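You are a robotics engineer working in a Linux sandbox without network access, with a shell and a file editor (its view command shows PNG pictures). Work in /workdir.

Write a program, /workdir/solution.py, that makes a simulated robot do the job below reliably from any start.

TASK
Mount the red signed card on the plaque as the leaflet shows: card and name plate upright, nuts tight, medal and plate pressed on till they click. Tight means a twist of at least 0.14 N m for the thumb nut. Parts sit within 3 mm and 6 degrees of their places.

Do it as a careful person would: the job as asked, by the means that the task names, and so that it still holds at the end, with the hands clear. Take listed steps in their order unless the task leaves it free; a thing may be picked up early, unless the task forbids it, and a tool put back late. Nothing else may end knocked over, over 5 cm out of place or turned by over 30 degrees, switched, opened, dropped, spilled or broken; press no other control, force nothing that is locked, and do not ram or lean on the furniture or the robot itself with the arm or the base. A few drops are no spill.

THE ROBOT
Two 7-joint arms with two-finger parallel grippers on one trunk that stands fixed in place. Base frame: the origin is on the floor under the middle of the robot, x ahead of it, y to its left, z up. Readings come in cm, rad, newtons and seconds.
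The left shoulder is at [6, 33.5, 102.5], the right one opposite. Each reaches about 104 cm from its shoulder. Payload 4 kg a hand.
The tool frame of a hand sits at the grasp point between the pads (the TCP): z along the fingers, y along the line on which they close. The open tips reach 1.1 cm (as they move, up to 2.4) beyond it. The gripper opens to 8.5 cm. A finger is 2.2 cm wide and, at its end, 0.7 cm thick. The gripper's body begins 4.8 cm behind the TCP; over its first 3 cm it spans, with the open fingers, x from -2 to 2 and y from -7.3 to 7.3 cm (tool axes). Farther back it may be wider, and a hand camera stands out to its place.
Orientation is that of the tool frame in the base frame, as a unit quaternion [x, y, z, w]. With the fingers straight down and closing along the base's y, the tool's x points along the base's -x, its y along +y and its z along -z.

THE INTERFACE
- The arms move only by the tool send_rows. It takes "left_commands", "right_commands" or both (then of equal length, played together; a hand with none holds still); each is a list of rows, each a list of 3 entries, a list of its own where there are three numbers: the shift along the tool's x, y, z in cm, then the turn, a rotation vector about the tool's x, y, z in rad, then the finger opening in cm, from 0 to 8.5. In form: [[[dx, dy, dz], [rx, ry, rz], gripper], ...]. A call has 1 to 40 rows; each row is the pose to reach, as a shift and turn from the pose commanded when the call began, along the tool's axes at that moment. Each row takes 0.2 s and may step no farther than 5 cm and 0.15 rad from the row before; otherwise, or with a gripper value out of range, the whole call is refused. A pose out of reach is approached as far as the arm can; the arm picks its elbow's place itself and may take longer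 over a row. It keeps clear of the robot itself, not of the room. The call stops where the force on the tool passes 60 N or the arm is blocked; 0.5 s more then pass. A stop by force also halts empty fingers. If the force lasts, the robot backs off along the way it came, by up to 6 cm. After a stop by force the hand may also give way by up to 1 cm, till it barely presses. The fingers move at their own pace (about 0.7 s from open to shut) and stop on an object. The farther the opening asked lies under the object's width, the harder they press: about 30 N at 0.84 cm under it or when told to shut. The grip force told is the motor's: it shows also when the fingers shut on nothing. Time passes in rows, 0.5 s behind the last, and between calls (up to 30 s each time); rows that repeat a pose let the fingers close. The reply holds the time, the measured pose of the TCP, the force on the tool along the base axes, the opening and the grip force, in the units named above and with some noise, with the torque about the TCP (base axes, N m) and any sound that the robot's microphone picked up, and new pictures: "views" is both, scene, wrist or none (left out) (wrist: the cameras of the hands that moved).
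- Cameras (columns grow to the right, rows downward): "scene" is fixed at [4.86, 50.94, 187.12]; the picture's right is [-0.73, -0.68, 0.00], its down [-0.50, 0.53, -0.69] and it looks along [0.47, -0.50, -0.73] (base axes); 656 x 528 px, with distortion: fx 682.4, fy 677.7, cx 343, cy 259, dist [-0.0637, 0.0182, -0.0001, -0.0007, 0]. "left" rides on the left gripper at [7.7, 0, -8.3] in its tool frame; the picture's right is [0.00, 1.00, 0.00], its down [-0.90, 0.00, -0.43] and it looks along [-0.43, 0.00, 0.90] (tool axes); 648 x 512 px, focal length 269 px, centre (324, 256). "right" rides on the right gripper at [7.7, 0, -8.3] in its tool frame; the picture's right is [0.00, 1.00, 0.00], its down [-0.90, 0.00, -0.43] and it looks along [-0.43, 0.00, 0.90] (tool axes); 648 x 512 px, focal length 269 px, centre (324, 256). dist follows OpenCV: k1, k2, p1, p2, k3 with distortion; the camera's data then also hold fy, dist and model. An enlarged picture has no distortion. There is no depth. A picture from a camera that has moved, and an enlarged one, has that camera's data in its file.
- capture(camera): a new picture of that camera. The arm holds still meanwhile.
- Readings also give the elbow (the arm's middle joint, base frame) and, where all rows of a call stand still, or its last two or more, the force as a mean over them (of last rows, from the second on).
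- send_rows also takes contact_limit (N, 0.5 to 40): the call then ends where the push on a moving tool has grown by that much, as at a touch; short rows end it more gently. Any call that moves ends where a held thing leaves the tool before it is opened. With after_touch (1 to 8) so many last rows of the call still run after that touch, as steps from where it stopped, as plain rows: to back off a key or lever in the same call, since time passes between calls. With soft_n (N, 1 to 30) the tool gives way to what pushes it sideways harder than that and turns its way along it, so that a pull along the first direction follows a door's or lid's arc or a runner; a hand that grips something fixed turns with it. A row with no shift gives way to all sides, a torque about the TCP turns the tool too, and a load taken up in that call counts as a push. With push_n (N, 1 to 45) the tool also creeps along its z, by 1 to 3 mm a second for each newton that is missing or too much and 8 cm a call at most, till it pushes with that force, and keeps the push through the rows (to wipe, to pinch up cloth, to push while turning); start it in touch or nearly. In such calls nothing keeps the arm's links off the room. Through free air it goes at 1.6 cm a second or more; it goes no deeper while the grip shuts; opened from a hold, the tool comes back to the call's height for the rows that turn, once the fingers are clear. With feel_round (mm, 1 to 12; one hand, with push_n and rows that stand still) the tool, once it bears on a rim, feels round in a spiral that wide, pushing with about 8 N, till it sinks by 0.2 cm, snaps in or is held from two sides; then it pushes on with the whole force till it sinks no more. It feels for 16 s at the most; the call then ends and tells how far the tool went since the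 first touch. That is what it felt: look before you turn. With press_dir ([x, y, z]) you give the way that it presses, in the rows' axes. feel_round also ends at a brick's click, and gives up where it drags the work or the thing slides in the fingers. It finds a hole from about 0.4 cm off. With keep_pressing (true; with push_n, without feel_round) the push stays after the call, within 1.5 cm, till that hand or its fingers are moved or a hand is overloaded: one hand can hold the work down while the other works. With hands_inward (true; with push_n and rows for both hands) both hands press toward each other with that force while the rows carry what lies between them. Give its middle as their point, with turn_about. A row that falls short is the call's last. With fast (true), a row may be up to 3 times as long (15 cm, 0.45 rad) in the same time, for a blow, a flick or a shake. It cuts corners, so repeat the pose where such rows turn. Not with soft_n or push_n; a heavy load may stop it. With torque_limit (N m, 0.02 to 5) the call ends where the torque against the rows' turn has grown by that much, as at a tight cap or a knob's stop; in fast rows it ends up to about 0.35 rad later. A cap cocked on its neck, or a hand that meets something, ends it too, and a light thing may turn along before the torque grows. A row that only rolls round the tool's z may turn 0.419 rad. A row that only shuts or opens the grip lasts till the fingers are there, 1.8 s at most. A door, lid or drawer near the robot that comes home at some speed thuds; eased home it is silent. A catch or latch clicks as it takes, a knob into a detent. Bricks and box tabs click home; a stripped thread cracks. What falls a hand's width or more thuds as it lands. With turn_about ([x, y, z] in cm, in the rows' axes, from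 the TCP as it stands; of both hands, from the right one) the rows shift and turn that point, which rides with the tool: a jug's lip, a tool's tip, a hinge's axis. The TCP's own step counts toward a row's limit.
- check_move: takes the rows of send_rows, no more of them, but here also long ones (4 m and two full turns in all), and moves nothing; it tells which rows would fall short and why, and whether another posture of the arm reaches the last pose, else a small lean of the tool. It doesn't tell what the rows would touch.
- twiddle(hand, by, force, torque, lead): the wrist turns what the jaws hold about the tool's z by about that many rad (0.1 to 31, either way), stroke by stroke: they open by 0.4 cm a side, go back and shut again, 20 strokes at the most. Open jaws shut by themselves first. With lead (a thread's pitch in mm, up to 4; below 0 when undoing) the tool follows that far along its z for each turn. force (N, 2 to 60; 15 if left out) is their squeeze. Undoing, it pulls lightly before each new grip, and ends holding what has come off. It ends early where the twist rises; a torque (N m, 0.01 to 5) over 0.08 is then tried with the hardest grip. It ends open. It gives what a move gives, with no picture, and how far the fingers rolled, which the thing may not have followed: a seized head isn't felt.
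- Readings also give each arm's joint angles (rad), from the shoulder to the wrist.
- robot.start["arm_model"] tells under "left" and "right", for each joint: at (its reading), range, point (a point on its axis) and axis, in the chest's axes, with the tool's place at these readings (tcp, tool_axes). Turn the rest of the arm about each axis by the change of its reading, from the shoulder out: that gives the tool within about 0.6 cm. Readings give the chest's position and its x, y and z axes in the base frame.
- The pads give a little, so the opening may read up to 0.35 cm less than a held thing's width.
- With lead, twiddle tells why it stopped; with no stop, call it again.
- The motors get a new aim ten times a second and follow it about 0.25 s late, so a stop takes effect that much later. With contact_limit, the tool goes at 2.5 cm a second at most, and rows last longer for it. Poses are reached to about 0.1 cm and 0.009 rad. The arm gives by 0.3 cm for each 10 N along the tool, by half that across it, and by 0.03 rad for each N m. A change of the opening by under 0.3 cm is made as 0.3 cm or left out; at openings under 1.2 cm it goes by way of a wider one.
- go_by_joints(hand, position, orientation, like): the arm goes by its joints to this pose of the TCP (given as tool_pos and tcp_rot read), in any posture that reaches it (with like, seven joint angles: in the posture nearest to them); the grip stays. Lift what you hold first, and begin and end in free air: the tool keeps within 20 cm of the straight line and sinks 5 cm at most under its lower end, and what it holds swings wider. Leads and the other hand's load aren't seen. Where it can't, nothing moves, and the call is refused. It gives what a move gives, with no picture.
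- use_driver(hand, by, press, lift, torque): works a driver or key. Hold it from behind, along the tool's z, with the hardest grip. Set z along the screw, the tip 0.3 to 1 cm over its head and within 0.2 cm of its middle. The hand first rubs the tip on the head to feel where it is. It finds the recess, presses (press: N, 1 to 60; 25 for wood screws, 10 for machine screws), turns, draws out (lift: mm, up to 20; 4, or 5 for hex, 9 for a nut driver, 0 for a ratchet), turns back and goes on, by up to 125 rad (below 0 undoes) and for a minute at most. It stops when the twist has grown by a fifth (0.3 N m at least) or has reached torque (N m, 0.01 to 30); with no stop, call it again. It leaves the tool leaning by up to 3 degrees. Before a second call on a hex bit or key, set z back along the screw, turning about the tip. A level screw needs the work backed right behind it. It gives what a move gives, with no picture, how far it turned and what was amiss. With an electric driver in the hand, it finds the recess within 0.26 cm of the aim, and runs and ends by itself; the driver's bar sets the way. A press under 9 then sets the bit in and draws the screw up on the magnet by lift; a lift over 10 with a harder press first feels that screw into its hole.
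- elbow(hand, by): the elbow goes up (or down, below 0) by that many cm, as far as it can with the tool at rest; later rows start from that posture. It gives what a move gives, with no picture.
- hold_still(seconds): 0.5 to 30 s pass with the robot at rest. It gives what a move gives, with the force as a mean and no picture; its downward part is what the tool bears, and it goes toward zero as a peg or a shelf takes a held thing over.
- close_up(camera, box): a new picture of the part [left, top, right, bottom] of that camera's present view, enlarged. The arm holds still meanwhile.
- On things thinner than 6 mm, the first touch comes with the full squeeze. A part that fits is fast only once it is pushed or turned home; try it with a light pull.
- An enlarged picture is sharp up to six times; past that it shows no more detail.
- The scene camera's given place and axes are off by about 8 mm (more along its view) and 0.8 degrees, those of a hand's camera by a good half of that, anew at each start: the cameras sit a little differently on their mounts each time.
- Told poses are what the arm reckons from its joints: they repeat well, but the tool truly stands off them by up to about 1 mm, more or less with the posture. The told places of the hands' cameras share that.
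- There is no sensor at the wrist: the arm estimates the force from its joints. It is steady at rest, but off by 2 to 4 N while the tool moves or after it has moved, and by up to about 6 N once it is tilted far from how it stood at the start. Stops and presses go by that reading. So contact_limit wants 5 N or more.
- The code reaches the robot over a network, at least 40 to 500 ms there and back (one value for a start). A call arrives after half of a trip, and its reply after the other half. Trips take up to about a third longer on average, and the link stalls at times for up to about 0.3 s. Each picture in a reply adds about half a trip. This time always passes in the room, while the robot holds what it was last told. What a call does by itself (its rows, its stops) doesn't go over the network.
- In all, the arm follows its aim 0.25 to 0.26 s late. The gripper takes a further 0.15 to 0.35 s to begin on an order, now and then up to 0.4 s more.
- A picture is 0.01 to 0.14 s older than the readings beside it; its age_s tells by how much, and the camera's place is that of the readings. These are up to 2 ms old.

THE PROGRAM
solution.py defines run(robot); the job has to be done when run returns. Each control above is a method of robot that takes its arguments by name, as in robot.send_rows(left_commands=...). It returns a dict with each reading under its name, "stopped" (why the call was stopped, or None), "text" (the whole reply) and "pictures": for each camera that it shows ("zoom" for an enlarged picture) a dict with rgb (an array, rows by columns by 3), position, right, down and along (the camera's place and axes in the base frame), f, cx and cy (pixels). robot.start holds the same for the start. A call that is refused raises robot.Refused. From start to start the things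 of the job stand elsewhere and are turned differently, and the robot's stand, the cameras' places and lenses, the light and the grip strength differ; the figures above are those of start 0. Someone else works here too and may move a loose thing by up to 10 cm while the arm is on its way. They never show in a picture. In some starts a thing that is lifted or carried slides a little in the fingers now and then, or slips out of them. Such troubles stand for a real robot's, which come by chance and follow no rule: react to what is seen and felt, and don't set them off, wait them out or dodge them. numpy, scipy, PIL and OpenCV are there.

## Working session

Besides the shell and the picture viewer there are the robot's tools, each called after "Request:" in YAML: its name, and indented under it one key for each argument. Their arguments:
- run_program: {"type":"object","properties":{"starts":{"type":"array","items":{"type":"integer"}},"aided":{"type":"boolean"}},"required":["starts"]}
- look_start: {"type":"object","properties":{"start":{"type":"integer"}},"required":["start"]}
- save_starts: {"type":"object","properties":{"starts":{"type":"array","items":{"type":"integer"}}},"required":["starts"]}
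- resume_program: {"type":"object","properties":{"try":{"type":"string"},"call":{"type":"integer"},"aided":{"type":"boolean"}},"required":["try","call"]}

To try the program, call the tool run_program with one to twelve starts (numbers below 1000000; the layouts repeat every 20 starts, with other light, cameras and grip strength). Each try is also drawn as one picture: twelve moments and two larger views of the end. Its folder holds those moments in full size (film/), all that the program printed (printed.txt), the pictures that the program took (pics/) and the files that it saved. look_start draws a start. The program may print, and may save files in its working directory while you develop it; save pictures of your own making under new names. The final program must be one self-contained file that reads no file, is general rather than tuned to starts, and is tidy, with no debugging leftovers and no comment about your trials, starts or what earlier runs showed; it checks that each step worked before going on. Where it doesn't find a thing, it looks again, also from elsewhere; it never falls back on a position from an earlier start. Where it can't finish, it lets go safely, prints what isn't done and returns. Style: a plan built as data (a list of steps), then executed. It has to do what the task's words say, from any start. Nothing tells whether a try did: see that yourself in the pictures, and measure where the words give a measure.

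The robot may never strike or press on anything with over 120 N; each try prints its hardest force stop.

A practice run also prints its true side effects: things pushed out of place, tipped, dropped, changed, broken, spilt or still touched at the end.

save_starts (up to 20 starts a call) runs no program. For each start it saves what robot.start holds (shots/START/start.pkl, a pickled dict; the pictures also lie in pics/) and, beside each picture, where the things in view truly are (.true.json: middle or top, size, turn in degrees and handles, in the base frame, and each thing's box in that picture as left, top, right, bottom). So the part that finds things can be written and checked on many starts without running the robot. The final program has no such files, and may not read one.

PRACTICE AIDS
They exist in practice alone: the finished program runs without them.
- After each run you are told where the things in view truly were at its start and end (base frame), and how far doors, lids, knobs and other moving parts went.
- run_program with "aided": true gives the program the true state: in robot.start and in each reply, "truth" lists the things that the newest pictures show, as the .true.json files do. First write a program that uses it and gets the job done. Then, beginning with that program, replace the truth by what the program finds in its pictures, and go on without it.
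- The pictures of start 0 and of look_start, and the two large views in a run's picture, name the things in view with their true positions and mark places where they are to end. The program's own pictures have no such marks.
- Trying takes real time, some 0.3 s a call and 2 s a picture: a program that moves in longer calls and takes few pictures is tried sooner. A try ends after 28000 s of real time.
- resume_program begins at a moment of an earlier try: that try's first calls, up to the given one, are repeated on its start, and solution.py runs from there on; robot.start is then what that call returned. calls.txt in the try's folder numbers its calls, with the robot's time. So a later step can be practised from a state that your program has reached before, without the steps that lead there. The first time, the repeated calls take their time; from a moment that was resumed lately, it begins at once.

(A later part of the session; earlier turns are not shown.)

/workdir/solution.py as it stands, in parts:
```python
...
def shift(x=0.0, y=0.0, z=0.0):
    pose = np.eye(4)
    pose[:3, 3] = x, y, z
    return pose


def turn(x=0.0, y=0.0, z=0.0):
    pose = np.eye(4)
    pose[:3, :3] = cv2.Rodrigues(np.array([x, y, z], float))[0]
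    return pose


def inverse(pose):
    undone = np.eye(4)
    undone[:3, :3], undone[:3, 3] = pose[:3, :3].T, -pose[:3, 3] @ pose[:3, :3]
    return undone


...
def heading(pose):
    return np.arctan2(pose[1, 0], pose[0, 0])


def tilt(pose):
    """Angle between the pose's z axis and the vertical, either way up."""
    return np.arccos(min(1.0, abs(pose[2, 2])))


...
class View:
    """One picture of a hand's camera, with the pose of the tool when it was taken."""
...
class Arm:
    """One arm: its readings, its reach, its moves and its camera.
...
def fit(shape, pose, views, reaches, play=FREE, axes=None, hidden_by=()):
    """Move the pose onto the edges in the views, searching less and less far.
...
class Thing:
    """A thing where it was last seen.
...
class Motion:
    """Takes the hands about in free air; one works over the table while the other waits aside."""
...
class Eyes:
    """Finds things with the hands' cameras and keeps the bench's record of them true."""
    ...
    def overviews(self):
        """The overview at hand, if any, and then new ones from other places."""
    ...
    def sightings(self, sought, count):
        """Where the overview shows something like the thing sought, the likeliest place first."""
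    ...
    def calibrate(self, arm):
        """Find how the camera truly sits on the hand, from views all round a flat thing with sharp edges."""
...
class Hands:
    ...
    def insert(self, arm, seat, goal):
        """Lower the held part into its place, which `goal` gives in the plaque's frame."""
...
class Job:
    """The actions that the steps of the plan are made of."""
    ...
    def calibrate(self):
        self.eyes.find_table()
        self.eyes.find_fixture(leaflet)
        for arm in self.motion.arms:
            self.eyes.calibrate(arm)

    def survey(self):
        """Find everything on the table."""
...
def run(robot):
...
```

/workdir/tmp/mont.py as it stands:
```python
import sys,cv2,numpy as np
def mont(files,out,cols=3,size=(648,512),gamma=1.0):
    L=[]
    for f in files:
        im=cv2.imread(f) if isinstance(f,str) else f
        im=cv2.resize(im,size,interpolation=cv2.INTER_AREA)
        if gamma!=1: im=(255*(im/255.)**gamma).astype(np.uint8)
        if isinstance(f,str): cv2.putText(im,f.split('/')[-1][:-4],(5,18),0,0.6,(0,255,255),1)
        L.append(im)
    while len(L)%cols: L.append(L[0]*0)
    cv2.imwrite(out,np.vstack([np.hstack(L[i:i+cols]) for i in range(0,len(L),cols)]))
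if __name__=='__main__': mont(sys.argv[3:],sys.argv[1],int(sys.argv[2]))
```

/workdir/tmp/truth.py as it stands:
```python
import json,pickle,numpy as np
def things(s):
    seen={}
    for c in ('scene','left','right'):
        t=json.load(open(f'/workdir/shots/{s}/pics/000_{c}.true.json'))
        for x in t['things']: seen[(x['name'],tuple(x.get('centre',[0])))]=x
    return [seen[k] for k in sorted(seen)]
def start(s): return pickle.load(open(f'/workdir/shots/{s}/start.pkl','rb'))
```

View /workdir/tmp/m196b.png

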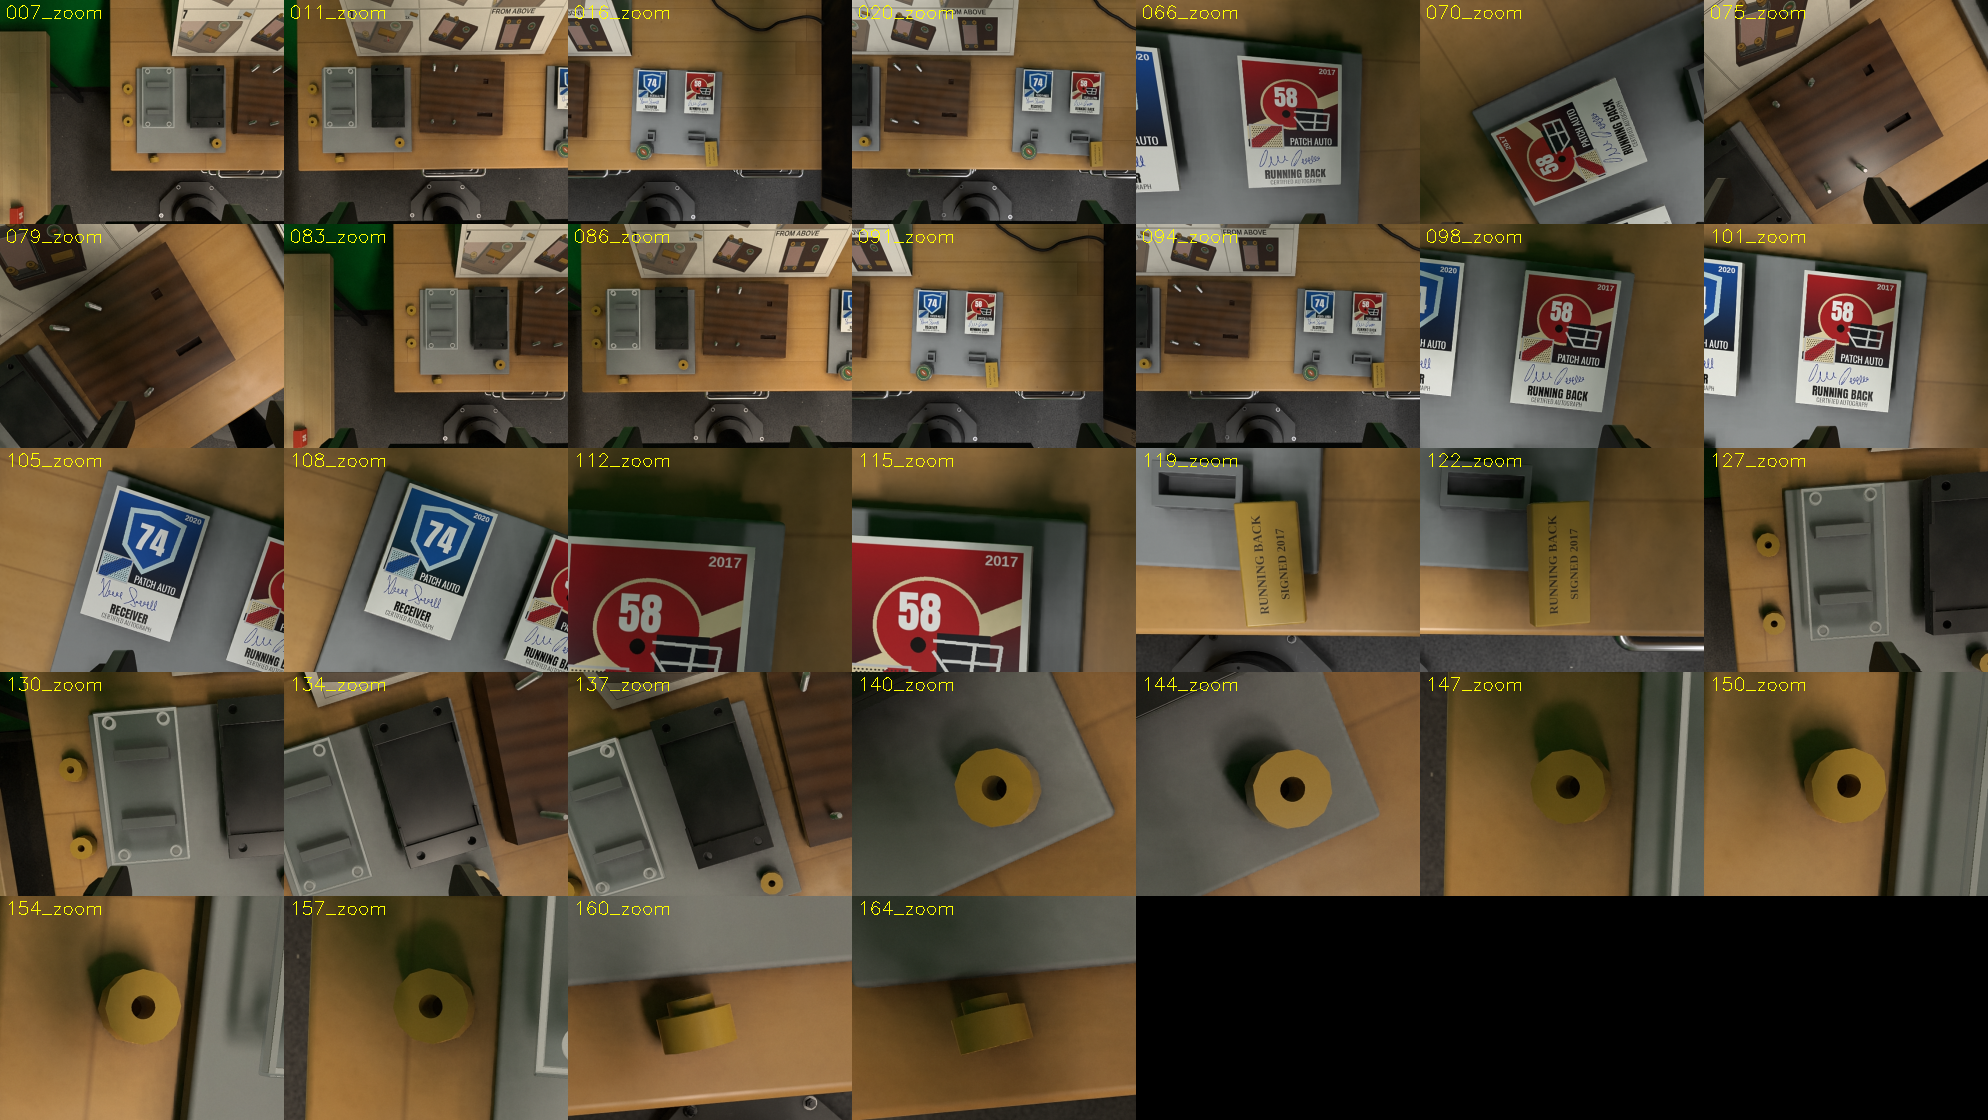

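```bash
cd /workdir; grep -n "class View" -A32 solution.py; grep -n "class Arm" -A42 solution.py; grep -n "def look(" -A28 solution.py; grep -n "def posture" -A22 solution.py; grep -n "def is_hemmed_in" -A14 solution.py; ls shots/16; ls runs/025_start196/pics/*zoom.png | head -50 | xargs -n1 basename | tr '\n' ' '
```

```text
156:class View:
157-    """One picture of a hand's camera, with the pose of the tool when it was taken."""
158-
159-    def __init__(self, picture, tool, mount, opening):
160-        self.rgb = np.ascontiguousarray(picture["rgb"])
161-        self.focal = picture["f"]
162-        self.middle = np.array([picture["cx"], picture["cy"]])
163-        self.size = np.array(self.rgb.shape[1::-1])
164-        self.tool, self.camera, self.opening = tool, tool @ mount, opening
165-        self.eye = self.camera[:3, 3]
166-        self.open_to_view = np.ones(self.rgb.shape[:2], np.uint8)
167-        for block in hand_blocks(opening)[:9]:
168-            hull = np.vstack([corners(xs, ys, (z,)) for xs, ys, z in block])
169-            outline = np.clip(self.project(apply(tool, hull)), -2e4, 2e4).astype(np.int32)
170-            cv2.fillConvexPoly(self.open_to_view, cv2.convexHull(outline), 0)
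171-
172-    @lru_cache(maxsize=6)
173-    def smooth(self):
174-        return cv2.GaussianBlur(self.rgb.astype(np.float32), (0, 0), 0.7)
175-
176-    def project(self, points):
177-        local = (np.asarray(points, float) - self.eye) @ self.camera[:3, :3]
178-        return self.focal * local[..., :2] / np.maximum(local[..., 2:], 0.1) + self.middle
179-
180-    def holds(self, pixels):
181-        return np.all((pixels >= 1) & (pixels < self.size - 2), -1)
182-
183-    def shows(self, pixels):
184-        """Which pixels lie in the picture and are not covered by the hand."""
185-        index = np.clip(pixels, 0, self.size - 1).astype(int)
186-        return self.holds(pixels) & (self.open_to_view[index[..., 1], index[..., 0]] > 0)
187-
188-    def flatten(self, plane, shape, scale):
214:class Arm:
215-    """One arm: its readings, its reach, its moves and its camera.
216-
217-    measured: the tool's pose as last read; every move lands a little off at random
218-    pose: the pose last commanded, kept true by the readings at rest; `doubt` is its variance
219-        in units of one reading's
220-    holding, held, width: the thing between its fingers, its pose in the tool frame and its width there
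221-    clicks: how many clicks have been heard during its moves
222-    failures: tool poses at which something went wrong
223-    """
224-
225-    def __init__(self, robot, name):
226-        self.robot, self.name = robot, name
227-        self.pose, self.doubt, self.moved = np.eye(4), 1.0, False
228-        self.read(robot.start)
229-        self.grip = MAX_OPENING
230-        self.holding, self.held, self.width = None, None, 0.0
231-        self.clicks, self.failures = 0, []
232-        model = robot.start["arm_model"][name]
233-        chest = np.eye(4)
234-        chest[:3, :3] = np.transpose(robot.start["chest axes"])
235-        chest[:3, 3] = robot.start["chest position"]
236-        self.shoulder, elbow, wrist, tcp = apply(chest, [*model["point"][1:6:2], model["tcp"]])
237-        self.upper, self.fore, self.hand = np.linalg.norm(
238-            np.diff([self.shoulder, elbow, wrist, tcp], axis=0), axis=1)
239-        self.side = np.sign(self.shoulder[1])
240-        self.lens = robot.start["pictures"][name]
241-        camera = placed(np.eye(4), self.lens["position"])
242-        camera[:3, :3] = Rotation.from_matrix(
243-            np.c_[self.lens["right"], self.lens["down"], self.lens["along"]]).as_matrix()
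244-        self.mount = inverse(self.measured) @ camera
245-
246-    def fail(self, reason, pose=None):
247-        """A setback whose tool pose (if not given, the present one) is noted, so that the next try differs."""
248-        self.failures.append(self.pose if pose is None else pose)
249-        return Setback(reason)
250-
251-    def read(self, reply, crept=False):
252-        self.measured = shift(*reply[f"{self.name}_tool_pos"])
253-        self.measured[:3, :3] = Rotation.from_quat(reply[f"{self.name}_tcp_rot"]).as_matrix()
254-        distance, angle = apart(self.pose, self.measured)
255-        if crept or reply.get("stopped") or distance > 0.3 or angle > 0.02:
256-            self.pose, self.doubt = self.measured, 4.0
393:    def look(self, points):
394-        """Come to rest and take an enlarged picture that just holds the given points."""
395-        self.rest()
396-        whole = View(self.lens, self.measured, self.mount, self.opening)
397-        pixels = np.clip(whole.project(points), 0, whole.size)
398-        low, high = pixels.min(0), pixels.max(0)
399-        size = whole.size * np.clip(((high - low) / whole.size).max(), 1 / 6, 1)
400-        low = np.clip((low + high - size) / 2, 0, whole.size - size)
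401-        box = [int(value) for value in (*low, *(low + size))]
402-        picture = self.robot.close_up(camera=self.name, box=box)["pictures"]["zoom"]
403-        return View(picture, self.measured, self.mount, self.opening)
404-
405-
406-# ---------------------------------------------------------------------------------------------
407-# The shapes of the things on the table
408-# ---------------------------------------------------------------------------------------------
409-
410-LIGHT, DARK, ANY = 1, -1, 0
411-
412-
413-def oblong(width, height, x=0.0, y=0.0):
414-    return np.array([[-1, -1], [1, -1], [1, 1], [-1, 1]]) * [width / 2, height / 2] + [x, y]
415-
416-
417-def disc(radius, x=0.0, y=0.0, sides=24):
418-    """A regular polygon whose flats stand at the given radius."""
419-    angles = (np.arange(sides) + 0.5) * 2 * np.pi / sides
420-    return np.c_[np.cos(angles), np.sin(angles)] * radius / np.cos(np.pi / sides) + [x, y]
421-
286:    def posture(self, pose):
287-        """With the elbow up: reach to spare (cm), the wrist's bend and the wrist's roll."""
288-        elbow, span = self.links(pose)
289-        length = np.linalg.norm(span)
290-        spare = min(self.upper + self.fore - length, length - 26.0)
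291-        forearm = pose[:3, :3].T @ unit(span - elbow)
292-        return spare, np.arccos(np.clip(forearm[2], -1, 1)), -np.arctan2(forearm[1], forearm[0])
293-
294-    def is_hemmed_in(self, pose):
295-        """Whether the wrist would come too near the chest or the other arm where that waits."""
296-        x, y, _ = pose[:3, 3] - self.hand * pose[:3, 2] - self.shoulder * [1, -1, 1]
297-        return x < 11.0 or np.hypot(max(0.0, x - WAITING_PLACE[0]), y) < 20.0
298-
299-    def within_reach(self, pose, margin=3.5):
300-        """The pose drawn towards the shoulder as far as the arm's length demands."""
301-        inward = unit((self.shoulder - pose[:3, 3]) * [1, 1, 0])
302-        for _ in range(80):
303-            if np.linalg.norm(self.links(pose)[1]) < self.upper + self.fore - margin:
304-                break
305-            pose = shift(*0.5 * inward) @ pose
306-        return pose
307-
308-    def rolled_to(self, pose, roll):
294:    def is_hemmed_in(self, pose):
295-        """Whether the wrist would come too near the chest or the other arm where that waits."""
296-        x, y, _ = pose[:3, 3] - self.hand * pose[:3, 2] - self.shoulder * [1, -1, 1]
297-        return x < 11.0 or np.hypot(max(0.0, x - WAITING_PLACE[0]), y) < 20.0
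298-
299-    def within_reach(self, pose, margin=3.5):
300-        """The pose drawn towards the shoulder as far as the arm's length demands."""
301-        inward = unit((self.shoulder - pose[:3, 3]) * [1, 1, 0])
302-        for _ in range(80):
303-            if np.linalg.norm(self.links(pose)[1]) < self.upper + self.fore - margin:
304-                break
305-            pose = shift(*0.5 * inward) @ pose
306-        return pose
307-
308-    def rolled_to(self, pose, roll):
pics
start.pkl
007_zoom.png 011_zoom.png 016_zoom.png 020_zoom.png 026_zoom.png 030_zoom.png 033_zoom.png 037_zoom.png 041_zoom.png 046_zoom.png 052_zoom.png 056_zoom.png 059_zoom.png 063_zoom.png 066_zoom.png 070_zoom.png 075_zoom.png 079_zoom.png 083_zoom.png 086_zoom.png 091_zoom.png 094_zoom.png 098_zoom.png 101_zoom.png 105_zoom.png 108_zoom.png 112_zoom.png 115_zoom.png 119_zoom.png 122_zoom.png 127_zoom.png 130_zoom.png 134_zoom.png 137_zoom.png 141_zoom.png 144_zoom.png 147_zoom.png 151_zoom.png 154_zoom.png 157_zoom.png 161_zoom.png 164_zoom.png 167_zoom.png 174_zoom.png 178_zoom.png 181_zoom.png 191_zoom.png 196_zoom.png 202_zoom.png 205_zoom.png 
```

```bash
cd /workdir; cat > tmp/replay.py <<'E'
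"""replay.py module.py run_dir : redo calibration and survey offline on a try's recorded pictures"""
import sys,glob,json,pickle,time,importlib.util,numpy as np,cv2
from scipy.spatial.transform import Rotation
def load(path):
    spec=importlib.util.spec_from_file_location('sol',path); S=importlib.util.module_from_spec(spec); sys.modules['sol']=S; spec.loader.exec_module(S); return S
def pic(f):
    d=json.load(open(f[:-4]+'.json')); d['rgb']=cv2.imread(f)[:,:,::-1].copy(); return d
def cam(d):
    c=np.eye(4); c[:3,3]=d['position']; c[:3,:3]=Rotation.from_matrix(np.c_[d['right'],d['down'],d['along']]).as_matrix(); return c
def make(S,run):
    n=int(run.split('start')[-1])
    class R: start=pickle.load(open(f'/workdir/shots/{n%20}/start.pkl','rb'))
    for name in ('left','right'):
        d=pic(f'{run}/pics/000_{name}.png')
        for k in ('f','cx','cy'): R.start['pictures'][name][k]=d[k]
    job=S.Job(R)
    job.files=sorted(glob.glob(run+'/pics/*_zoom.png'),key=lambda f:int(f.split('/')[-1].split('_')[0]))
    for a in job.motion.arms: a.nominal=a.mount.copy()
    def look(self,points):
        f=job.files.pop(0); d=pic(f); tool=cam(d)@S.inverse(self.nominal); self.pose=self.measured=tool
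        v=S.View(d,tool,self.mount,8.5); v.file=f.split('/')[-1][:3]; return v
    S.Arm.look=look
    S.Motion.go=lambda *a,**k:None
    return job
def show(S,job):
    for t in job.bench.things:
        print('%-14s'%t.kind.name,np.round(t.pose[:3,3],2),'yaw %.0f tilt %.0f'%(np.degrees(S.heading(t.pose)),np.degrees(S.tilt(t.pose))),[v.file for v in t.views])
    print('table',job.bench.table,'back',job.bench.back,'right',job.bench.right)
if __name__=='__main__':
    S=load(sys.argv[1]); job=make(S,sys.argv[2]); t=time.time()
    insp=S.Eyes.inspect
    def inspect(self,thing,point,arm=None):
        r=insp(self,thing,point,arm); print('  inspect',thing.kind.name,np.round(point,1),'%.3f'%r[0],r[1] and np.round(r[1].pose[:3,3],1),flush=True); return r
    S.Eyes.inspect=inspect
    job.calibrate(); print('calibrated',time.time()-t,flush=True)
    job.survey(); show(S,job); print(time.time()-t)
    pickle.dump(dict(things=[(x.kind.name,x.pose,x.seen_by and x.seen_by.name) for x in job.bench.things],table=job.bench.table,back=job.bench.back,right=job.bench.right,mounts=[a.mount for a in job.motion.arms]),open('/workdir/tmp/rep_%s.pkl'%sys.argv[2].split('/')[-1],'wb'))
E
(timeout 280 python tmp/replay.py solution.py runs/026_start196 > tmp/r1.txt 2>&1 &  timeout 280 python tmp/replay.py solution.py runs/025_start196 > tmp/r2.txt 2>&1; wait); cat tmp/r1.txt; echo; cat tmp/r2.txt; python -c "
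import sys; sys.path.insert(0,'tmp')
import truth
for t in truth.things(16): print(t)
" 2>&1 | cut -c1-220 | head -20
```

```text
calibrated 31.35275149345398
  inspect plaque [51.2  3.6 94. ] 0.470 [51.4  3.8 95.2]
  inspect red card [ 52.5 -30.4  95.3] 0.674 [ 52.3 -30.5  95.5]
  inspect blue card [ 52.5 -30.4  95.3] 0.000 None
  inspect blue card [67.5  8.2 95.3] 0.000 None
  inspect blue card [66.4 23.3 95.3] 0.000 None
  inspect blue card [66.5  5.3 95.3] 0.000 None
Traceback (most recent call last):
  File "/workdir/tmp/replay.py", line 36, in <module>
    job.survey(); show(S,job); print(time.time()-t)
    ~~~~~~~~~~^^
  File "/workdir/solution.py", line 1866, in survey
    self.eyes.search(kind)
    ~~~~~~~~~~~~~~~~^^^^^^
  File "/workdir/solution.py", line 1351, in search
    self.bench.things.append(self.believe(thing, self.looks_everywhere(thing)))
                             ~~~~~~~~~~~~^^^^^^^^^^^^^^^^^^^^^^^^^^^^^^^^^^^^^
  File "/workdir/solution.py", line 1344, in believe
    raise Setback(f"the {thing.kind.name} is not to be seen")
sol.Setback: the blue card is not to be seen

calibrated 30.135923624038696
  inspect plaque [51.2  3.6 94. ] 0.476 [51.4  3.8 95.2]
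  inspect red card [ 52.5 -30.4  95.3] 0.691 [ 52.3 -30.5  95.4]
  inspect blue card [ 52.8 -20.1  95.3] 0.716 [ 52.8 -20.1  95.5]
  inspect medal [ 39.7 -18.2  94.9] 0.576 [ 39.6 -18.4  95.4]
  inspect name plate [ 39.2 -33.1  94.9] 0.338 [ 39.1 -33.   95.5]
  inspect cover [51.6 29.9 95.6] 0.336 [51.6 30.1 95.6]
  inspect card bed [51.7 20.1 96.2] 0.395 [51.5 19.7 96.2]
  inspect thumb nut [41.7 17.2 94.6] 0.612 [41.6 17.4 95.2]
  inspect thumb nut [53.8 36.6 94.6] 0.490 [53.8 36.7 94.4]
  inspect thumb nut [46.6 36.8 94.6] 0.500 [46.6 36.7 94.5]
  inspect thumb nut [38.2 30.7 94.6] 0.240 [37.6 30.9 94. ]
plaque         [51.4   3.76 95.21] yaw -93 tilt 0 ['075', '079']
leaflet        [61.68  5.96 93.01] yaw -90 tilt 63 []
rest of bed and cover [49.2  25.02 93.81] yaw -90 tilt 0 []
rest of the cards [ 48.48 -25.19  93.81] yaw -92 tilt 0 []
red card       [ 52.32 -30.51  95.44] yaw -92 tilt 0 ['098', '101']
blue card      [ 52.79 -20.11  95.47] yaw -92 tilt 0 ['105', '108']
medal          [ 39.56 -18.36  95.45] yaw 46 tilt 1 ['112', '115']
name plate     [ 39.1  -33.01  95.52] yaw 3 tilt 8 ['119', '122']
cover          [51.55 30.12 95.61] yaw 90 tilt 0 ['127', '130']
card bed       [51.54 19.71 96.16] yaw 90 tilt 0 ['134', '137']
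thumb nut      [41.63 17.39 95.22] yaw 15 tilt 0 ['141', '144']
thumb nut      [53.79 36.69 94.4 ] yaw 12 tilt 0 ['147', '151']
thumb nut      [46.57 36.7  94.47] yaw -9 tilt 0 ['154', '157']
thumb nut      [37.6  30.87 94.01] yaw -81 tilt 90 ['161', '164']
table 93.00730806388677 back 73.68188596466132 right -48.53
85.56008315086365
{'name': 'acrylic cover', 'centre': [51.5, 30.2, 95.3], 'size': [7.0, 13.2, 0.6], 'yaw': -90.0, 'tilt': 0, 'foot_top_z': [95.0, 95.6]}
{'name': 'card bed', 'centre': [51.5, 19.8, 95.6], 'size': [7.0, 13.2, 1.2], 'yaw': -90.0, 'tilt': 0, 'foot_top_z': [95.0, 96.2], 'box': [570, 221, 648, 321]}
{'name': 'card plaque leaflet', 'centre': [71.0, 6.0, 106.3], 'size': [42.0, 19.3, 26.5], 'yaw': -90.0, 'tilt': 0, 'foot_top_z': [93.0, 119.5], 'box': [335, 325, 648, 512]}
{'name': 'football medal', 'centre': [39.6, -18.3, 94.5], 'size': [3.6, 3.5, 1.5], 'yaw': -134.0, 'tilt': 0, 'foot_top_z': [93.8, 95.3], 'box': [292, 157, 326, 193]}
{'name': 'light tent plug', 'centre': [81.8, -30.0, 106.0], 'size': [3.6, 4.0, 4.3], 'yaw': -90.0, 'tilt': 90, 'foot_top_z': [104.0, 108.0]}
{'name': 'name plate', 'centre': [39.2, -32.9, 94.6], 'size': [5.4, 2.6, 1.5], 'yaw': 4.0, 'tilt': 7, 'foot_top_z': [93.6, 95.6], 'box': [147, 143, 189, 199]}
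{'name': 'parts rest', 'centre': [48.7, -25.1, 94.0], 'size': [20.0, 19.0, 2.0], 'yaw': -92.0, 'tilt': 0, 'foot_top_z': [93.0, 95.0], 'box': [165, 166, 343, 313]}
{'name': 'parts rest', 'centre': [49.1, 25.0, 94.0], 'size': [20.0, 19.0, 2.0], 'yaw': -90.0, 'tilt': 0, 'foot_top_z': [93.0, 95.0], 'box': [549, 170, 648, 312]}
{'name': 'signed card', 'centre': [52.4, -30.5, 95.1], 'size': [6.4, 8.9, 0.3], 'yaw': -92.0, 'tilt': 0, 'foot_top_z': [95.0, 95.3], 'box': [182, 248, 244, 312]}
{'name': 'signed card', 'centre': [52.9, -20.1, 95.1], 'size': [6.4, 8.9, 0.3], 'yaw': -92.0, 'tilt': 0, 'foot_top_z': [95.0, 95.3], 'box': [271, 251, 325, 314]}
{'name': 'third cabinet shallow drawer', 'centre': [51.3, 4.3, 81.3], 'handles': [[33.2, 4.3, 82.8]], 'moves': 'slides', 'axis': [-1.0, 0.0, 0.0], 'now': 0.0, 'shut_open': [0.0, 32.0], 'box': [410, 105, 545, 131]}
{'name': 'thumb nut', 'centre': [38.2, 31.1, 94.0], 'size': [2.1, 2.1, 1.4], 'yaw': -81.0, 'tilt': 90, 'foot_top_z': [92.6, 95.3]}
{'name': 'thumb nut', 'centre': [41.6, 17.5, 94.5], 'size': [2.1, 2.1, 1.4], 'yaw': -90.0, 'tilt': 0, 'foot_top_z': [93.8, 95.2], 'box': [623, 181, 648, 202]}
{'name': 'thumb nut', 'centre': [46.5, 36.8, 93.7], 'size': [2.1, 2.1, 1.4], 'yaw': -84.0, 'tilt': 0, 'foot_top_z': [93.0, 94.4]}
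{'name': 'thumb nut', 'centre': [53.7, 36.8, 93.7], 'size': [2.1, 2.1, 1.4], 'yaw': 147.0, 'tilt': 0, 'foot_top_z': [93.0, 94.4]}
{'name': 'walnut plaque', 'centre': [51.4, 3.8, 95.3], 'size': [18.0, 16.0, 4.7], 'yaw': -93.0, 'tilt': 0, 'foot_top_z': [93.0, 97.7], 'box': [404, 202, 594, 326]}
```

```bash
cd /workdir; grep -n -i "leaflet" solution.py | head -30; cat > tmp/leaf.py <<'E'
import sys,time,numpy as np; sys.path.insert(0,'tmp')
from replay import *
S=load(sys.argv[1]); job=make(S,sys.argv[2])
def ff(self,kind):
    self.bench.things = [thing for thing in self.bench.things if thing.kind is not kind]
    probe, lean = (S.leaflet_foot, S.turn(x=S.LEAFLET_SLOPE)) if kind is S.leaflet else (kind, np.eye(4))
    for views in self.overviews():
        ss=self.sightings(S.Thing(probe, np.eye(4)), 4)
        fits = [(s.score, S.fit(kind.shape, s.pose @ lean, views, (1.2, 0.9, 0.6, 0.6), S.SLIDING)) for s in ss]
        for s,(c,f) in zip(ss,fits): print(kind.name,'sight',np.round(s.pose[:3,3],1),'%.0f'%np.degrees(S.heading(s.pose)),'colour %.2f fit %.2f'%(c,f.score),np.round(f.pose[:3,3],1),'%.0f'%np.degrees(S.heading(f.pose)),'sure',kind.sure,flush=True)
        fits = [(colour * found.score ** 2, found.pose) for colour, found in fits if found.score > kind.sure]
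        if fits:
            self.bench.things.append(S.Thing(kind, max(fits, key=lambda pair: pair[0])[1])); 
            if kind is S.card_rest: sys.exit()
            return
S.Eyes.find_fixture=ff
job.calibrate(); print('--'); job.survey()
E
(timeout 280 python tmp/leaf.py solution.py runs/026_start196 > tmp/r1.txt 2>&1 &  timeout 280 python tmp/leaf.py solution.py runs/025_start196 > tmp/r2.txt 2>&1; wait); cat tmp/r1.txt; echo; cat tmp/r2.txt
```

```text
1:"""Mount the red signed card on the walnut plaque, in the order of the leaflet.
545:LEAFLET = Shape([(oblong(42, 29.7, 0, 14.85), -17, 0, None)], [(oblong(42, 29.7, 0, 14.85), 0, LIGHT)], 0.5)
546:LEAFLET_FOOT = Shape([(oblong(42, 3, 0, 1.5), -0.1, 0, None)], [(oblong(42, 3, 0, 1.5), 0, LIGHT)], 0.5)
547:LEAFLET_SLOPE = 1.10
626:leaflet = Kind("leaflet", LEAFLET, sure=0.3)
627:leaflet_foot = Kind("foot of the leaflet", LEAFLET_FOOT,
1220:        """Whether what shows at a point is neither a drawing on the leaflet nor another known thing."""
1222:            if thing.kind is leaflet:
1224:                if LEAFLET.depth(local[0], local[1:])[0] < 0:
1260:        """The leaflet or a rest: these are only to be kept clear of, so the overview will do."""
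1262:        probe, lean = (leaflet_foot, turn(x=LEAFLET_SLOPE)) if kind is leaflet else (kind, np.eye(4))
1852:        self.eyes.find_fixture(leaflet)
1859:        self.bench.things = [board, *self.bench.all(leaflet)]
1863:        for kind in (leaflet, frame_rest, card_rest):
leaflet sight [61.3  5.8 92.5] -91 colour 0.35 fit 0.85 [61.4  5.6 92.5] -90 sure 0.3
leaflet sight [69.1  4.6 92.5] -91 colour 0.31 fit 0.47 [69.7  4.7 92.5] -88 sure 0.3
leaflet sight [69.4  7.3 92.5] -91 colour 0.29 fit 0.45 [69.7  6.  92.5] -88 sure 0.3
leaflet sight [67.2 -9.  92.5] -155 colour 0.22 fit 0.31 [67.2 -8.9 92.5] -155 sure 0.3
--
leaflet sight [72.4  0.9 93. ] 91 colour 0.41 fit 0.00 [72.4  0.9 93. ] 91 sure 0.3
leaflet sight [72.7  5.2 93. ] 91 colour 0.34 fit 0.00 [72.7  5.2 93. ] 91 sure 0.3
leaflet sight [72.4 20.  93. ] 91 colour 0.32 fit 0.00 [72.4 20.  93. ] 91 sure 0.3
leaflet sight [67.7 -8.4 93. ] -155 colour 0.21 fit 0.32 [67.5 -8.5 93. ] -155 sure 0.3
rest of bed and cover sight [49.4 25.  93.8] -89 colour 0.85 fit 0.74 [49.2 25.  93.8] -90 sure 0.3
rest of bed and cover sight [ 48.7 -24.8  93.8] -94 colour 0.42 fit 0.78 [ 48.5 -25.2  93.8] -92 sure 0.3
rest of bed and cover sight [33.9 45.  93.8] 89 colour 0.41 fit 0.50 [32.9 45.  93.8] 90 sure 0.3
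rest of bed and cover sight [71.2 -6.3 93.8] 177 colour 0.35 fit 0.64 [71.7 -5.5 93.8] -180 sure 0.3
rest of the cards sight [ 48.7 -24.9  93.8] -94 colour 0.58 fit 0.78 [ 48.5 -25.2  93.8] -92 sure 0.3
rest of the cards sight [70.9 17.  93.8] -89 colour 0.21 fit 0.63 [71.2 17.  93.8] -90 sure 0.3
rest of the cards sight [70.7  7.7 93.8] 89 colour 0.21 fit 0.62 [71.2  7.5 93.8] 90 sure 0.3
rest of the cards sight [71.4  2.9 93.8] 89 colour 0.20 fit 0.62 [71.2  3.  93.8] 90 sure 0.3

leaflet sight [61.4  5.8 92.5] -91 colour 0.39 fit 0.85 [61.4  5.6 92.5] -90 sure 0.3
leaflet sight [69.4  7.3 92.5] -91 colour 0.30 fit 0.46 [69.7  5.9 92.5] -88 sure 0.3
leaflet sight [67.2 -8.9 92.5] -155 colour 0.22 fit 0.32 [67.2 -8.9 92.5] -155 sure 0.3
leaflet sight [ 50.7 -37.4  92.5] 87 colour 0.21 fit 0.35 [ 50.5 -37.9  92.5] 86 sure 0.3
--
leaflet sight [61.8  6.  93. ] -91 colour 0.39 fit 0.91 [61.7  6.  93. ] -90 sure 0.3
leaflet sight [72.4 20.  93. ] 91 colour 0.33 fit 0.00 [72.4 20.  93. ] 91 sure 0.3
leaflet sight [72.7  5.1 93. ] 91 colour 0.29 fit 0.00 [72.7  5.1 93. ] 91 sure 0.3
leaflet sight [67.6 -8.4 93. ] -155 colour 0.21 fit 0.32 [67.5 -8.5 93. ] -155 sure 0.3
rest of bed and cover sight [49.4 25.  93.8] -89 colour 0.87 fit 0.75 [49.2 25.  93.8] -90 sure 0.3
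rest of bed and cover sight [ 48.7 -24.9  93.8] -94 colour 0.43 fit 0.77 [ 48.5 -25.2  93.8] -92 sure 0.3
rest of bed and cover sight [33.9 45.  93.8] 89 colour 0.41 fit 0.50 [33.  45.  93.8] 90 sure 0.3
rest of bed and cover sight [61.8  3.5 93.8] 0 colour 0.32 fit 0.49 [62.1  3.4 93.8] -2 sure 0.3
rest of the cards sight [ 48.6 -24.9  93.8] -94 colour 0.58 fit 0.77 [ 48.5 -25.2  93.8] -92 sure 0.3
rest of the cards sight [49.4 25.  93.8] 89 colour 0.16 fit 0.75 [49.2 25.  93.8] 90 sure 0.3
```

```bash
cd /workdir; grep -n "^def sweep" -A48 solution.py; python - <<'E'
import sys; sys.path.insert(0,'tmp')
import truth, numpy as np
for s in range(20):
    T={t['name']:t for t in truth.things(s)}
    p=T['walnut plaque']; l=T.get('card plaque leaflet')
    print(s,p['centre'],p['yaw'],l and (l['centre'],l['yaw'],np.round(np.subtract(l['centre'],p['centre']),1)))
E
```

```text
817:def sweep(kind, view, middle, extent, count=1, tumble=()):
818-    """The likeliest level poses of a thing within `extent` (x, y) of a point, at its height.
819-
820-    With a tumble, they are poses so turned from facing the camera, and go by the edges alone.
821-    """
822-    scale, headings = stencils(kind, 36 if max(extent) < 8 or kind is cover else 20, tumble)
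823-    plane = shift(*middle) @ swing(UP, unit(view.eye - middle) if tumble else UP)
824-    border = len(headings[0][1]["cos"]) // 2
825-    size = tuple(2 * (int(length * scale) + border) + 1 for length in extent)
826-    fine = int(np.ceil(7 / scale))
827-    layers = look_of(*view.flatten(plane, (size[0] * fine, size[1] * fine), scale * fine), scale * fine)
828-    layers = {name: cv2.resize(layers[name], size, interpolation=cv2.INTER_AREA) for name in headings[0][1]}
829-    best = angles = None
830-    for angle, weights in headings:
831-        cues = {name: cv2.matchTemplate(layers[name], stencil, cv2.TM_CCORR) for name, stencil in weights.items()}
832-        cues["cos"] += cues.pop("sin")
833-        scores = np.prod([np.maximum(cue, 0) + 0.03 for cue in cues.values()], 0) ** (1 / len(cues))
834-        if best is None:
835-            best, angles = scores, np.full(scores.shape, angle)
836-        angles[scores > best] = angle
837-        best = np.maximum(best, scores)
838-    found = []
839-    for _ in range(count):
840-        row, column = np.unravel_index(best.argmax(), best.shape)
841-        pose = placed(plane, on_plane(plane, size, scale, [column + border, row + border]))
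842-        found.append(Fit(pose @ turn(z=angles[row, column]) @ turn(*tumble), float(best[row, column])))
843-        cv2.circle(best, (int(column), int(row)), int(1.3 * kind.shape.radius * scale), -9.0, -1)
844-    return found
845-
846-
847-def lettering(pose, views):
848-    """How much print the plate shows where the ends of its long upper line belong."""
849-    patches = [cv2.remap(view.smooth(), view.project(apply(pose, points))[None].astype(np.float32), None,
850-                         cv2.INTER_LINEAR).sum(2) for view in views for points in LONG_LINE_ENDS]
851-    return sum(patch.std() / (patch.mean() + 30) for patch in patches)
852-
853-
854-def best_fits(shape, poses, views, reaches, count, play=FREE):
855-    return sorted((fit(shape, pose, views, reaches, play) for pose in poses), key=lambda found: -found.score)[:count]
856-
857-
858-def settle(kind, views, guesses, taken=()):
859-    """The best fit to all views, given for each a list of poses that may look right from there."""
860-    shape, poses = kind.shape, []
861-    reach = np.clip(0.08 * shape.radius, 0.35, 0.6)
862-    for view, own in zip(views, guesses):
863-        for found in best_fits(shape, own, [view], (reach, 0.7 * reach, 0.4 * reach, 0.1), 3):
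864-            sight = unit(found.pose[:3, 3] - view.eye)
865-            poses += [shift(*sight * depth) @ found.pose for depth in (-1.6, -0.8, 0.0, 0.8, 1.6)]
0 [56.6, -8.1, 95.3] -89.0 None
1 [39.6, -13.8, 95.3] -97.0 ([60.7, -4.7, 106.3], -91.0, array([21.1,  9.1, 11. ]))
2 [49.7, -8.5, 95.3] -99.0 ([70.9, 4.8, 106.3], -90.0, array([21.2, 13.3, 11. ]))
3 [58.9, -14.7, 95.3] -174.0 None
4 [43.8, 5.6, 95.3] -86.0 ([66.2, 12.2, 106.3], -89.0, array([22.4,  6.6, 11. ]))
5 [44.8, 7.1, 95.3] -89.0 ([66.1, 9.8, 106.3], -89.0, array([21.3,  2.7, 11. ]))
6 [44.1, -3.7, 95.3] -91.0 ([67.0, 3.3, 106.3], -90.0, array([22.9,  7. , 11. ]))
7 [50.3, 6.9, 95.3] -92.0 ([70.6, 9.8, 106.3], -89.0, array([20.3,  2.9, 11. ]))
8 [40.2, -3.0, 95.3] -96.0 ([61.0, 1.0, 106.3], -90.0, array([20.8,  4. , 11. ]))
9 [48.6, -13.7, 95.3] -91.0 ([71.0, -9.0, 106.3], -90.0, array([22.4,  4.7, 11. ]))
10 [55.3, 6.0, 95.3] 96.0 None
11 [45.7, 3.1, 95.3] -86.0 ([66.0, 6.0, 106.3], -90.0, array([20.3,  2.9, 11. ]))
12 [38.9, -7.0, 95.3] -4.0 ([60.8, -4.3, 106.3], -88.0, array([21.9,  2.7, 11. ]))
13 [50.0, -2.2, 95.3] -95.0 ([70.8, 0.9, 106.3], -90.0, array([20.8,  3.1, 11. ]))
14 [36.5, 0.3, 95.3] -3.0 ([61.7, 6.7, 106.3], -91.0, array([25.2,  6.4, 11. ]))
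15 [58.6, -4.5, 95.3] -91.0 ([80.1, -0.8, 106.3], -89.0, array([21.5,  3.7, 11. ]))
16 [51.4, 3.8, 95.3] -93.0 ([71.0, 6.0, 106.3], -90.0, array([19.6,  2.2, 11. ]))
17 [38.5, 2.4, 95.3] 173.0 ([60.9, 4.3, 106.3], -92.0, array([22.4,  1.9, 11. ]))
18 [46.3, -9.8, 95.3] 86.0 ([71.0, -6.2, 106.3], -92.0, array([24.7,  3.6, 11. ]))
19 [52.3, 0.6, 95.3] -93.0 None
```

```bash
cd /workdir
for d in runs/026_start*; do echo $d $(ls -l --time-style=+%H:%M $d/pics/007_zoom.png $d/printed.txt 2>/dev/null| awk '{print $6}') $(ls -lt --time-style=+%H:%M $d/pics/*.png | head -1 | awk '{print $6}') $(tail -1 $d/calls.txt); done; grep -n "^def stencils" -B1 -A26 solution.py; sed -n 624,630p solution.py
cat > tmp/leafall.py <<'E'
import sys,time,glob,numpy as np; sys.path.insert(0,'tmp')
from replay import *
S=load(sys.argv[1])
for run in sys.argv[2:]:
    job=make(S,run); n=int(run.split('start')[-1])%20
    high=[f for f in job.files if json.load(open(f[:-4]+'.json'))['position'][2]>136][:8]
    import truth
    p=[t for t in truth.things(n) if t['name']=='walnut plaque'][0]
    job.bench.things=[S.Thing(S.plaque,S.shift(*p['centre'][:2],95.2)@S.turn(z=np.radians(p['yaw'])))]
    out=[]
    for k in (0,4):
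        job.files=high[k:k+4]; job.bench.table=93.0
        job.eyes.overview=[job.motion.arms[i//2].look(None) for i in range(4)]
        ss=job.eyes.sightings(S.Thing(S.leaflet_foot,np.eye(4)),4)
        fits=[(s.score,S.fit(S.LEAFLET,s.pose@S.turn(x=S.LEAFLET_SLOPE),job.eyes.overview,(1.2,.9,.6,.6),S.SLIDING)) for s in ss]
        fits.sort(key=lambda p:-p[0]*p[1].score**2)
        out.append(' '.join('%.2f/%.2f(%.0f,%.0f,%.0f)'%(c,f.score,*f.pose[:2,3],np.degrees(S.heading(f.pose))) for c,f in fits[:2]))
    print(run[-3:],n,' | '.join(out),flush=True)
E
R=(runs/024_start* runs/025_start* runs/026_start*); (timeout 250 python tmp/leafall.py solution.py ${R[@]:0:18} > tmp/r1.txt 2>&1 & timeout 250 python tmp/leafall.py solution.py ${R[@]:18} > tmp/r2.txt 2>&1; wait); cat tmp/r1.txt tmp/r2.txt
```

```text
runs/026_start194 00:00 00:42 00:00 1018 2037.5 s send_rows
runs/026_start196 00:00 04:07 00:00 659 1982.4 s send_rows
runs/026_start204 00:00 00:31 00:00 503 1562.7 s send_rows
runs/026_start205 00:00 00:32 00:00 461 1669.8 s send_rows
runs/026_start206 00:00 00:25 00:00 422 1375.5 s send_rows
runs/026_start207 00:00 00:36 00:00 599 1785.9 s send_rows
runs/026_start208 00:00 00:37 00:00 628 1871.0 s send_rows
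runs/026_start209 00:00 00:27 00:00 449 1494.9 s send_rows
runs/026_start210 00:00 00:29 00:00 484 1505.0 s send_rows
runs/026_start211 00:00 00:26 00:00 425 1429.6 s send_rows
runs/026_start214 00:00 00:31 00:00 482 1690.9 s send_rows
runs/026_start216 00:00 00:33 00:00 480 1652.6 s send_rows
789-@lru_cache(maxsize=None)
790:def stencils(kind, detail, tumble=()):
791-    """A scale (pixels to the cm), and for each heading of the thing the weights on each layer."""
792-    shape, lie = kind.shape, turn(*tumble)
793-    scale = np.clip(detail / shape.radius, 2.0, detail / 3.5)
794-    half = int((1.1 * shape.radius + 1.8) * scale)
795-    chosen, across, _ = shape.edges(apply(inverse(lie), [0.01, 0.01, 500.0]))
796-    level = abs(apply(lie, shape.tangents[chosen])[:, 2]) < 0.5
797-    points, across = apply(lie, shape.points[chosen[level]])[:, :2], apply(lie, across[level]) @ [1, 1j, 0]
798-    span = 2 * np.pi / (1 if tumble else kind.alike)
799-    count = max(1, round(span * shape.radius * scale / 2.5))
800-    result = []
801-    for angle in np.arange(count) * span / count:
802-        to_pixels = scale * turn(z=angle)[:2, :2].T
803-        columns, rows = np.round(points @ to_pixels + half).astype(int).T
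804-        edges = np.zeros((2 * half + 1,) * 2, complex)
805-        np.add.at(edges, (rows, columns), (across * np.exp(1j * angle)) ** 2 / len(points))
806-        layers = {"cos": edges.real, "sin": edges.imag}
807-        for colour, outline, hole, weight in () if tumble else kind.paint:
808-            area = np.zeros(edges.shape)
809-            for polygon, value in ((outline, 1), (hole, 0)):
810-                if polygon is not None:
811-                    cv2.fillPoly(area, [np.round(16 * (polygon @ to_pixels + half)).astype(np.int32)], value, shift=4)
812-            layers[colour] = layers.get(colour, 0) + weight * area / area.sum()
813-        result.append((angle, {name: layer.astype(np.float32) for name, layer in layers.items()}))
814-    return scale, result
815-
816-
              (("walnut", oblong(18, 16), None, 1), ("walnut", oblong(22, 20), oblong(20, 18), -0.5)),
              height=2.2, sure=0.33)
leaflet = Kind("leaflet", LEAFLET, sure=0.3)
leaflet_foot = Kind("foot of the leaflet", LEAFLET_FOOT,
                    (("white", oblong(42, 1.2, 0, 0.7), None, 1),
                     ("white", oblong(47, 3.5), oblong(43, 3.5, 0, 1.3), -1)))
frame_rest = Kind("rest of bed and cover", FRAME_REST, rest_paint(("black", oblong(6, 12, 5.2, 2.4), None, 1)),
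180 0 0.47/0.87(67,-4,-90) 0.34/0.58(67,-21,-90) | 0.46/0.86(67,-4,-90) 0.37/0.57(67,-21,-90)
181 1 0.48/0.86(51,-4,-91) 0.29/0.37(54,15,157) | 0.46/0.85(51,-4,-91) 0.37/0.55(51,1,-91)
182 2 0.51/0.86(61,4,-91) 0.33/0.66(61,10,-91) | 0.52/0.84(61,5,-91) 0.26/0.45(70,7,-91)
183 3 0.42/0.76(72,-18,-90) 0.30/0.50(42,-40,-90) | 0.40/0.90(72,-8,-90) 0.44/0.75(72,-18,-90)
184 4 0.33/0.73(57,13,-89) 0.33/0.40(58,3,-89) | 0.36/0.75(57,13,-89) 0.31/0.48(58,4,-89)
185 5 0.46/0.80(57,10,-89) 0.45/0.57(57,-0,-89) | 0.46/0.78(57,9,-89) 0.43/0.56(57,-0,-89)
186 6 0.51/0.87(58,3,-90) 0.28/0.70(58,14,-90) | 0.42/0.88(58,3,-90) 0.48/0.65(58,-1,-90)
187 7 0.43/0.61(61,0,-90) 0.23/0.35(55,-16,29) | 0.34/0.62(61,0,-90) 0.23/0.34(55,-16,28)
188 8 0.43/0.76(52,0,-90) 0.33/0.58(52,15,-90) | 0.44/0.75(52,2,-90) 0.31/0.54(52,-8,-90)
189 9 0.48/0.88(61,-9,-90) 0.38/0.62(61,-18,-90) | 0.49/0.89(61,-9,-90) 0.42/0.64(61,-18,-90)
190 10 0.50/0.84(68,12,-90) 0.43/0.71(68,23,-90) | 0.46/0.85(68,11,-90) 0.46/0.66(68,1,-90)
191 11 0.37/0.87(56,6,-90) 0.41/0.60(56,-1,-90) | 0.40/0.87(56,6,-90) 0.29/0.66(57,20,-90)
192 12 0.44/0.89(52,-5,-88) 0.31/0.63(52,-19,-88) | 0.46/0.89(52,-5,-88) 0.33/0.63(52,-19,-88)
193 13 0.48/0.82(61,1,-90) 0.29/0.66(61,15,-90) | 0.42/0.81(61,1,-90) 0.27/0.66(61,15,-90)
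194 14 0.47/0.77(52,7,-91) 0.45/0.51(52,-3,-91) | 0.49/0.78(52,7,-91) 0.43/0.52(52,-3,-91)
195 15 0.44/0.73(70,-2,-90) 0.28/0.46(42,-22,-91) | 0.36/0.89(73,-0,-89) 0.46/0.71(70,-2,-90)
196 16 0.36/0.86(61,6,-90) 0.32/0.63(61,20,-90) | 0.22/0.35(50,-38,86) 0.44/0.00(72,1,91)
197 17 0.52/0.86(52,5,-92) 0.36/0.63(52,19,-92) | 0.50/0.86(52,5,-92) 0.32/0.63(52,19,-92)
198 18 0.53/0.82(62,-6,-92) 0.23/0.51(62,11,-92) | 0.50/0.82(62,-6,-92) 0.33/0.60(61,-19,-92)
199 19 0.46/0.87(67,4,-90) 0.48/0.74(67,-0,-90) | 0.44/0.86(67,3,-90) 0.40/0.73(67,0,-90)
200 0 0.48/0.75(68,-3,-90) 0.29/0.59(68,10,-90) | 0.44/0.74(68,-3,-90) 0.31/0.55(67,-20,-90)
201 1 0.44/0.85(51,-4,-91) 0.42/0.56(51,1,-91) | 0.41/0.85(51,-4,-91) 0.34/0.40(54,-25,10)
202 2 0.53/0.78(62,5,-90) 0.37/0.66(62,10,-90) | 0.47/0.78(62,5,-90) 0.31/0.67(62,10,-90)
203 3 0.51/0.91(71,-9,-90) 0.42/0.70(71,-18,-90) | 0.55/0.91(71,-9,-90) 0.46/0.72(71,-18,-90)
194 14 0.46/0.77(52,7,-91) 0.46/0.74(52,6,-91) | 0.49/0.78(52,7,-91) 0.45/0.52(52,-3,-91)
196 16 0.38/0.86(61,6,-90) 0.31/0.63(61,20,-90) | 0.22/0.35(50,-38,86) 0.39/0.00(72,1,91)
204 4 0.46/0.79(57,12,-89) 0.39/0.51(57,-1,-89) | 0.43/0.79(57,12,-89) 0.40/0.54(57,2,-89)
205 5 0.33/0.80(57,9,-89) 0.41/0.55(57,0,-89) | 0.41/0.81(57,9,-89) 0.49/0.55(57,-0,-89)
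206 6 0.42/0.90(58,3,-90) 0.38/0.59(58,-0,-90) | 0.48/0.90(58,3,-90) 0.41/0.62(58,-0,-90)
207 7 0.41/0.87(60,9,-89) 0.35/0.60(60,3,-89) | 0.46/0.87(60,9,-89) 0.39/0.60(60,0,-89)
208 8 0.50/0.83(51,1,-90) 0.31/0.35(53,-20,18) | 0.37/0.83(51,1,-90) 0.42/0.57(51,-6,-90)
209 9 0.39/0.91(61,-9,-90) 0.42/0.59(62,1,-90) | 0.38/0.91(61,-9,-90) 0.42/0.61(62,1,-90)
210 10 0.53/0.83(67,11,-90) 0.47/0.64(67,-0,-90) | 0.53/0.83(67,11,-90) 0.32/0.40(44,-27,-89)
211 11 0.36/0.75(57,6,-91) 0.40/0.55(57,-3,-91) | 0.41/0.84(57,6,-91) 0.24/0.34(71,-7,28)
214 14 0.49/0.77(52,7,-91) 0.38/0.61(53,21,-91) | 0.48/0.76(52,7,-91) 0.19/0.44(26,-1,-90)
216 16 0.43/0.85(62,7,-90) 0.34/0.63(62,20,-90) | 0.35/0.31(72,5,89) 0.22/0.33(50,-37,86)
```

```bash
cd /workdir; grep -n -E "twiddle|go_by|elbow" runs/026_start194/calls.txt | cut -d: -f2 | tr '\n' ';'; python - <<'E'
import sys,glob,re; sys.path.insert(0,'tmp')
from mont import mont
P='runs/026_start194/pics/'
fs=sorted(glob.glob(P+'*_zoom.png'),key=lambda f:int(f.split('/')[-1].split('_')[0]))
print(len(fs))
mont(fs[-84::2],'tmp/m194.png',cols=7,size=(270,213))
E
```

```text
1 8.5 s go_by_joints;2 16.8 s go_by_joints;648 1253.8 s twiddle;709 1386.1 s twiddle;831 1637.4 s twiddle;878 1735.9 s twiddle;926 1837.2 s twiddle;951 1894.1 s twiddle;980 1951.3 s elbow;1000 1998.4 s twiddle;256
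```

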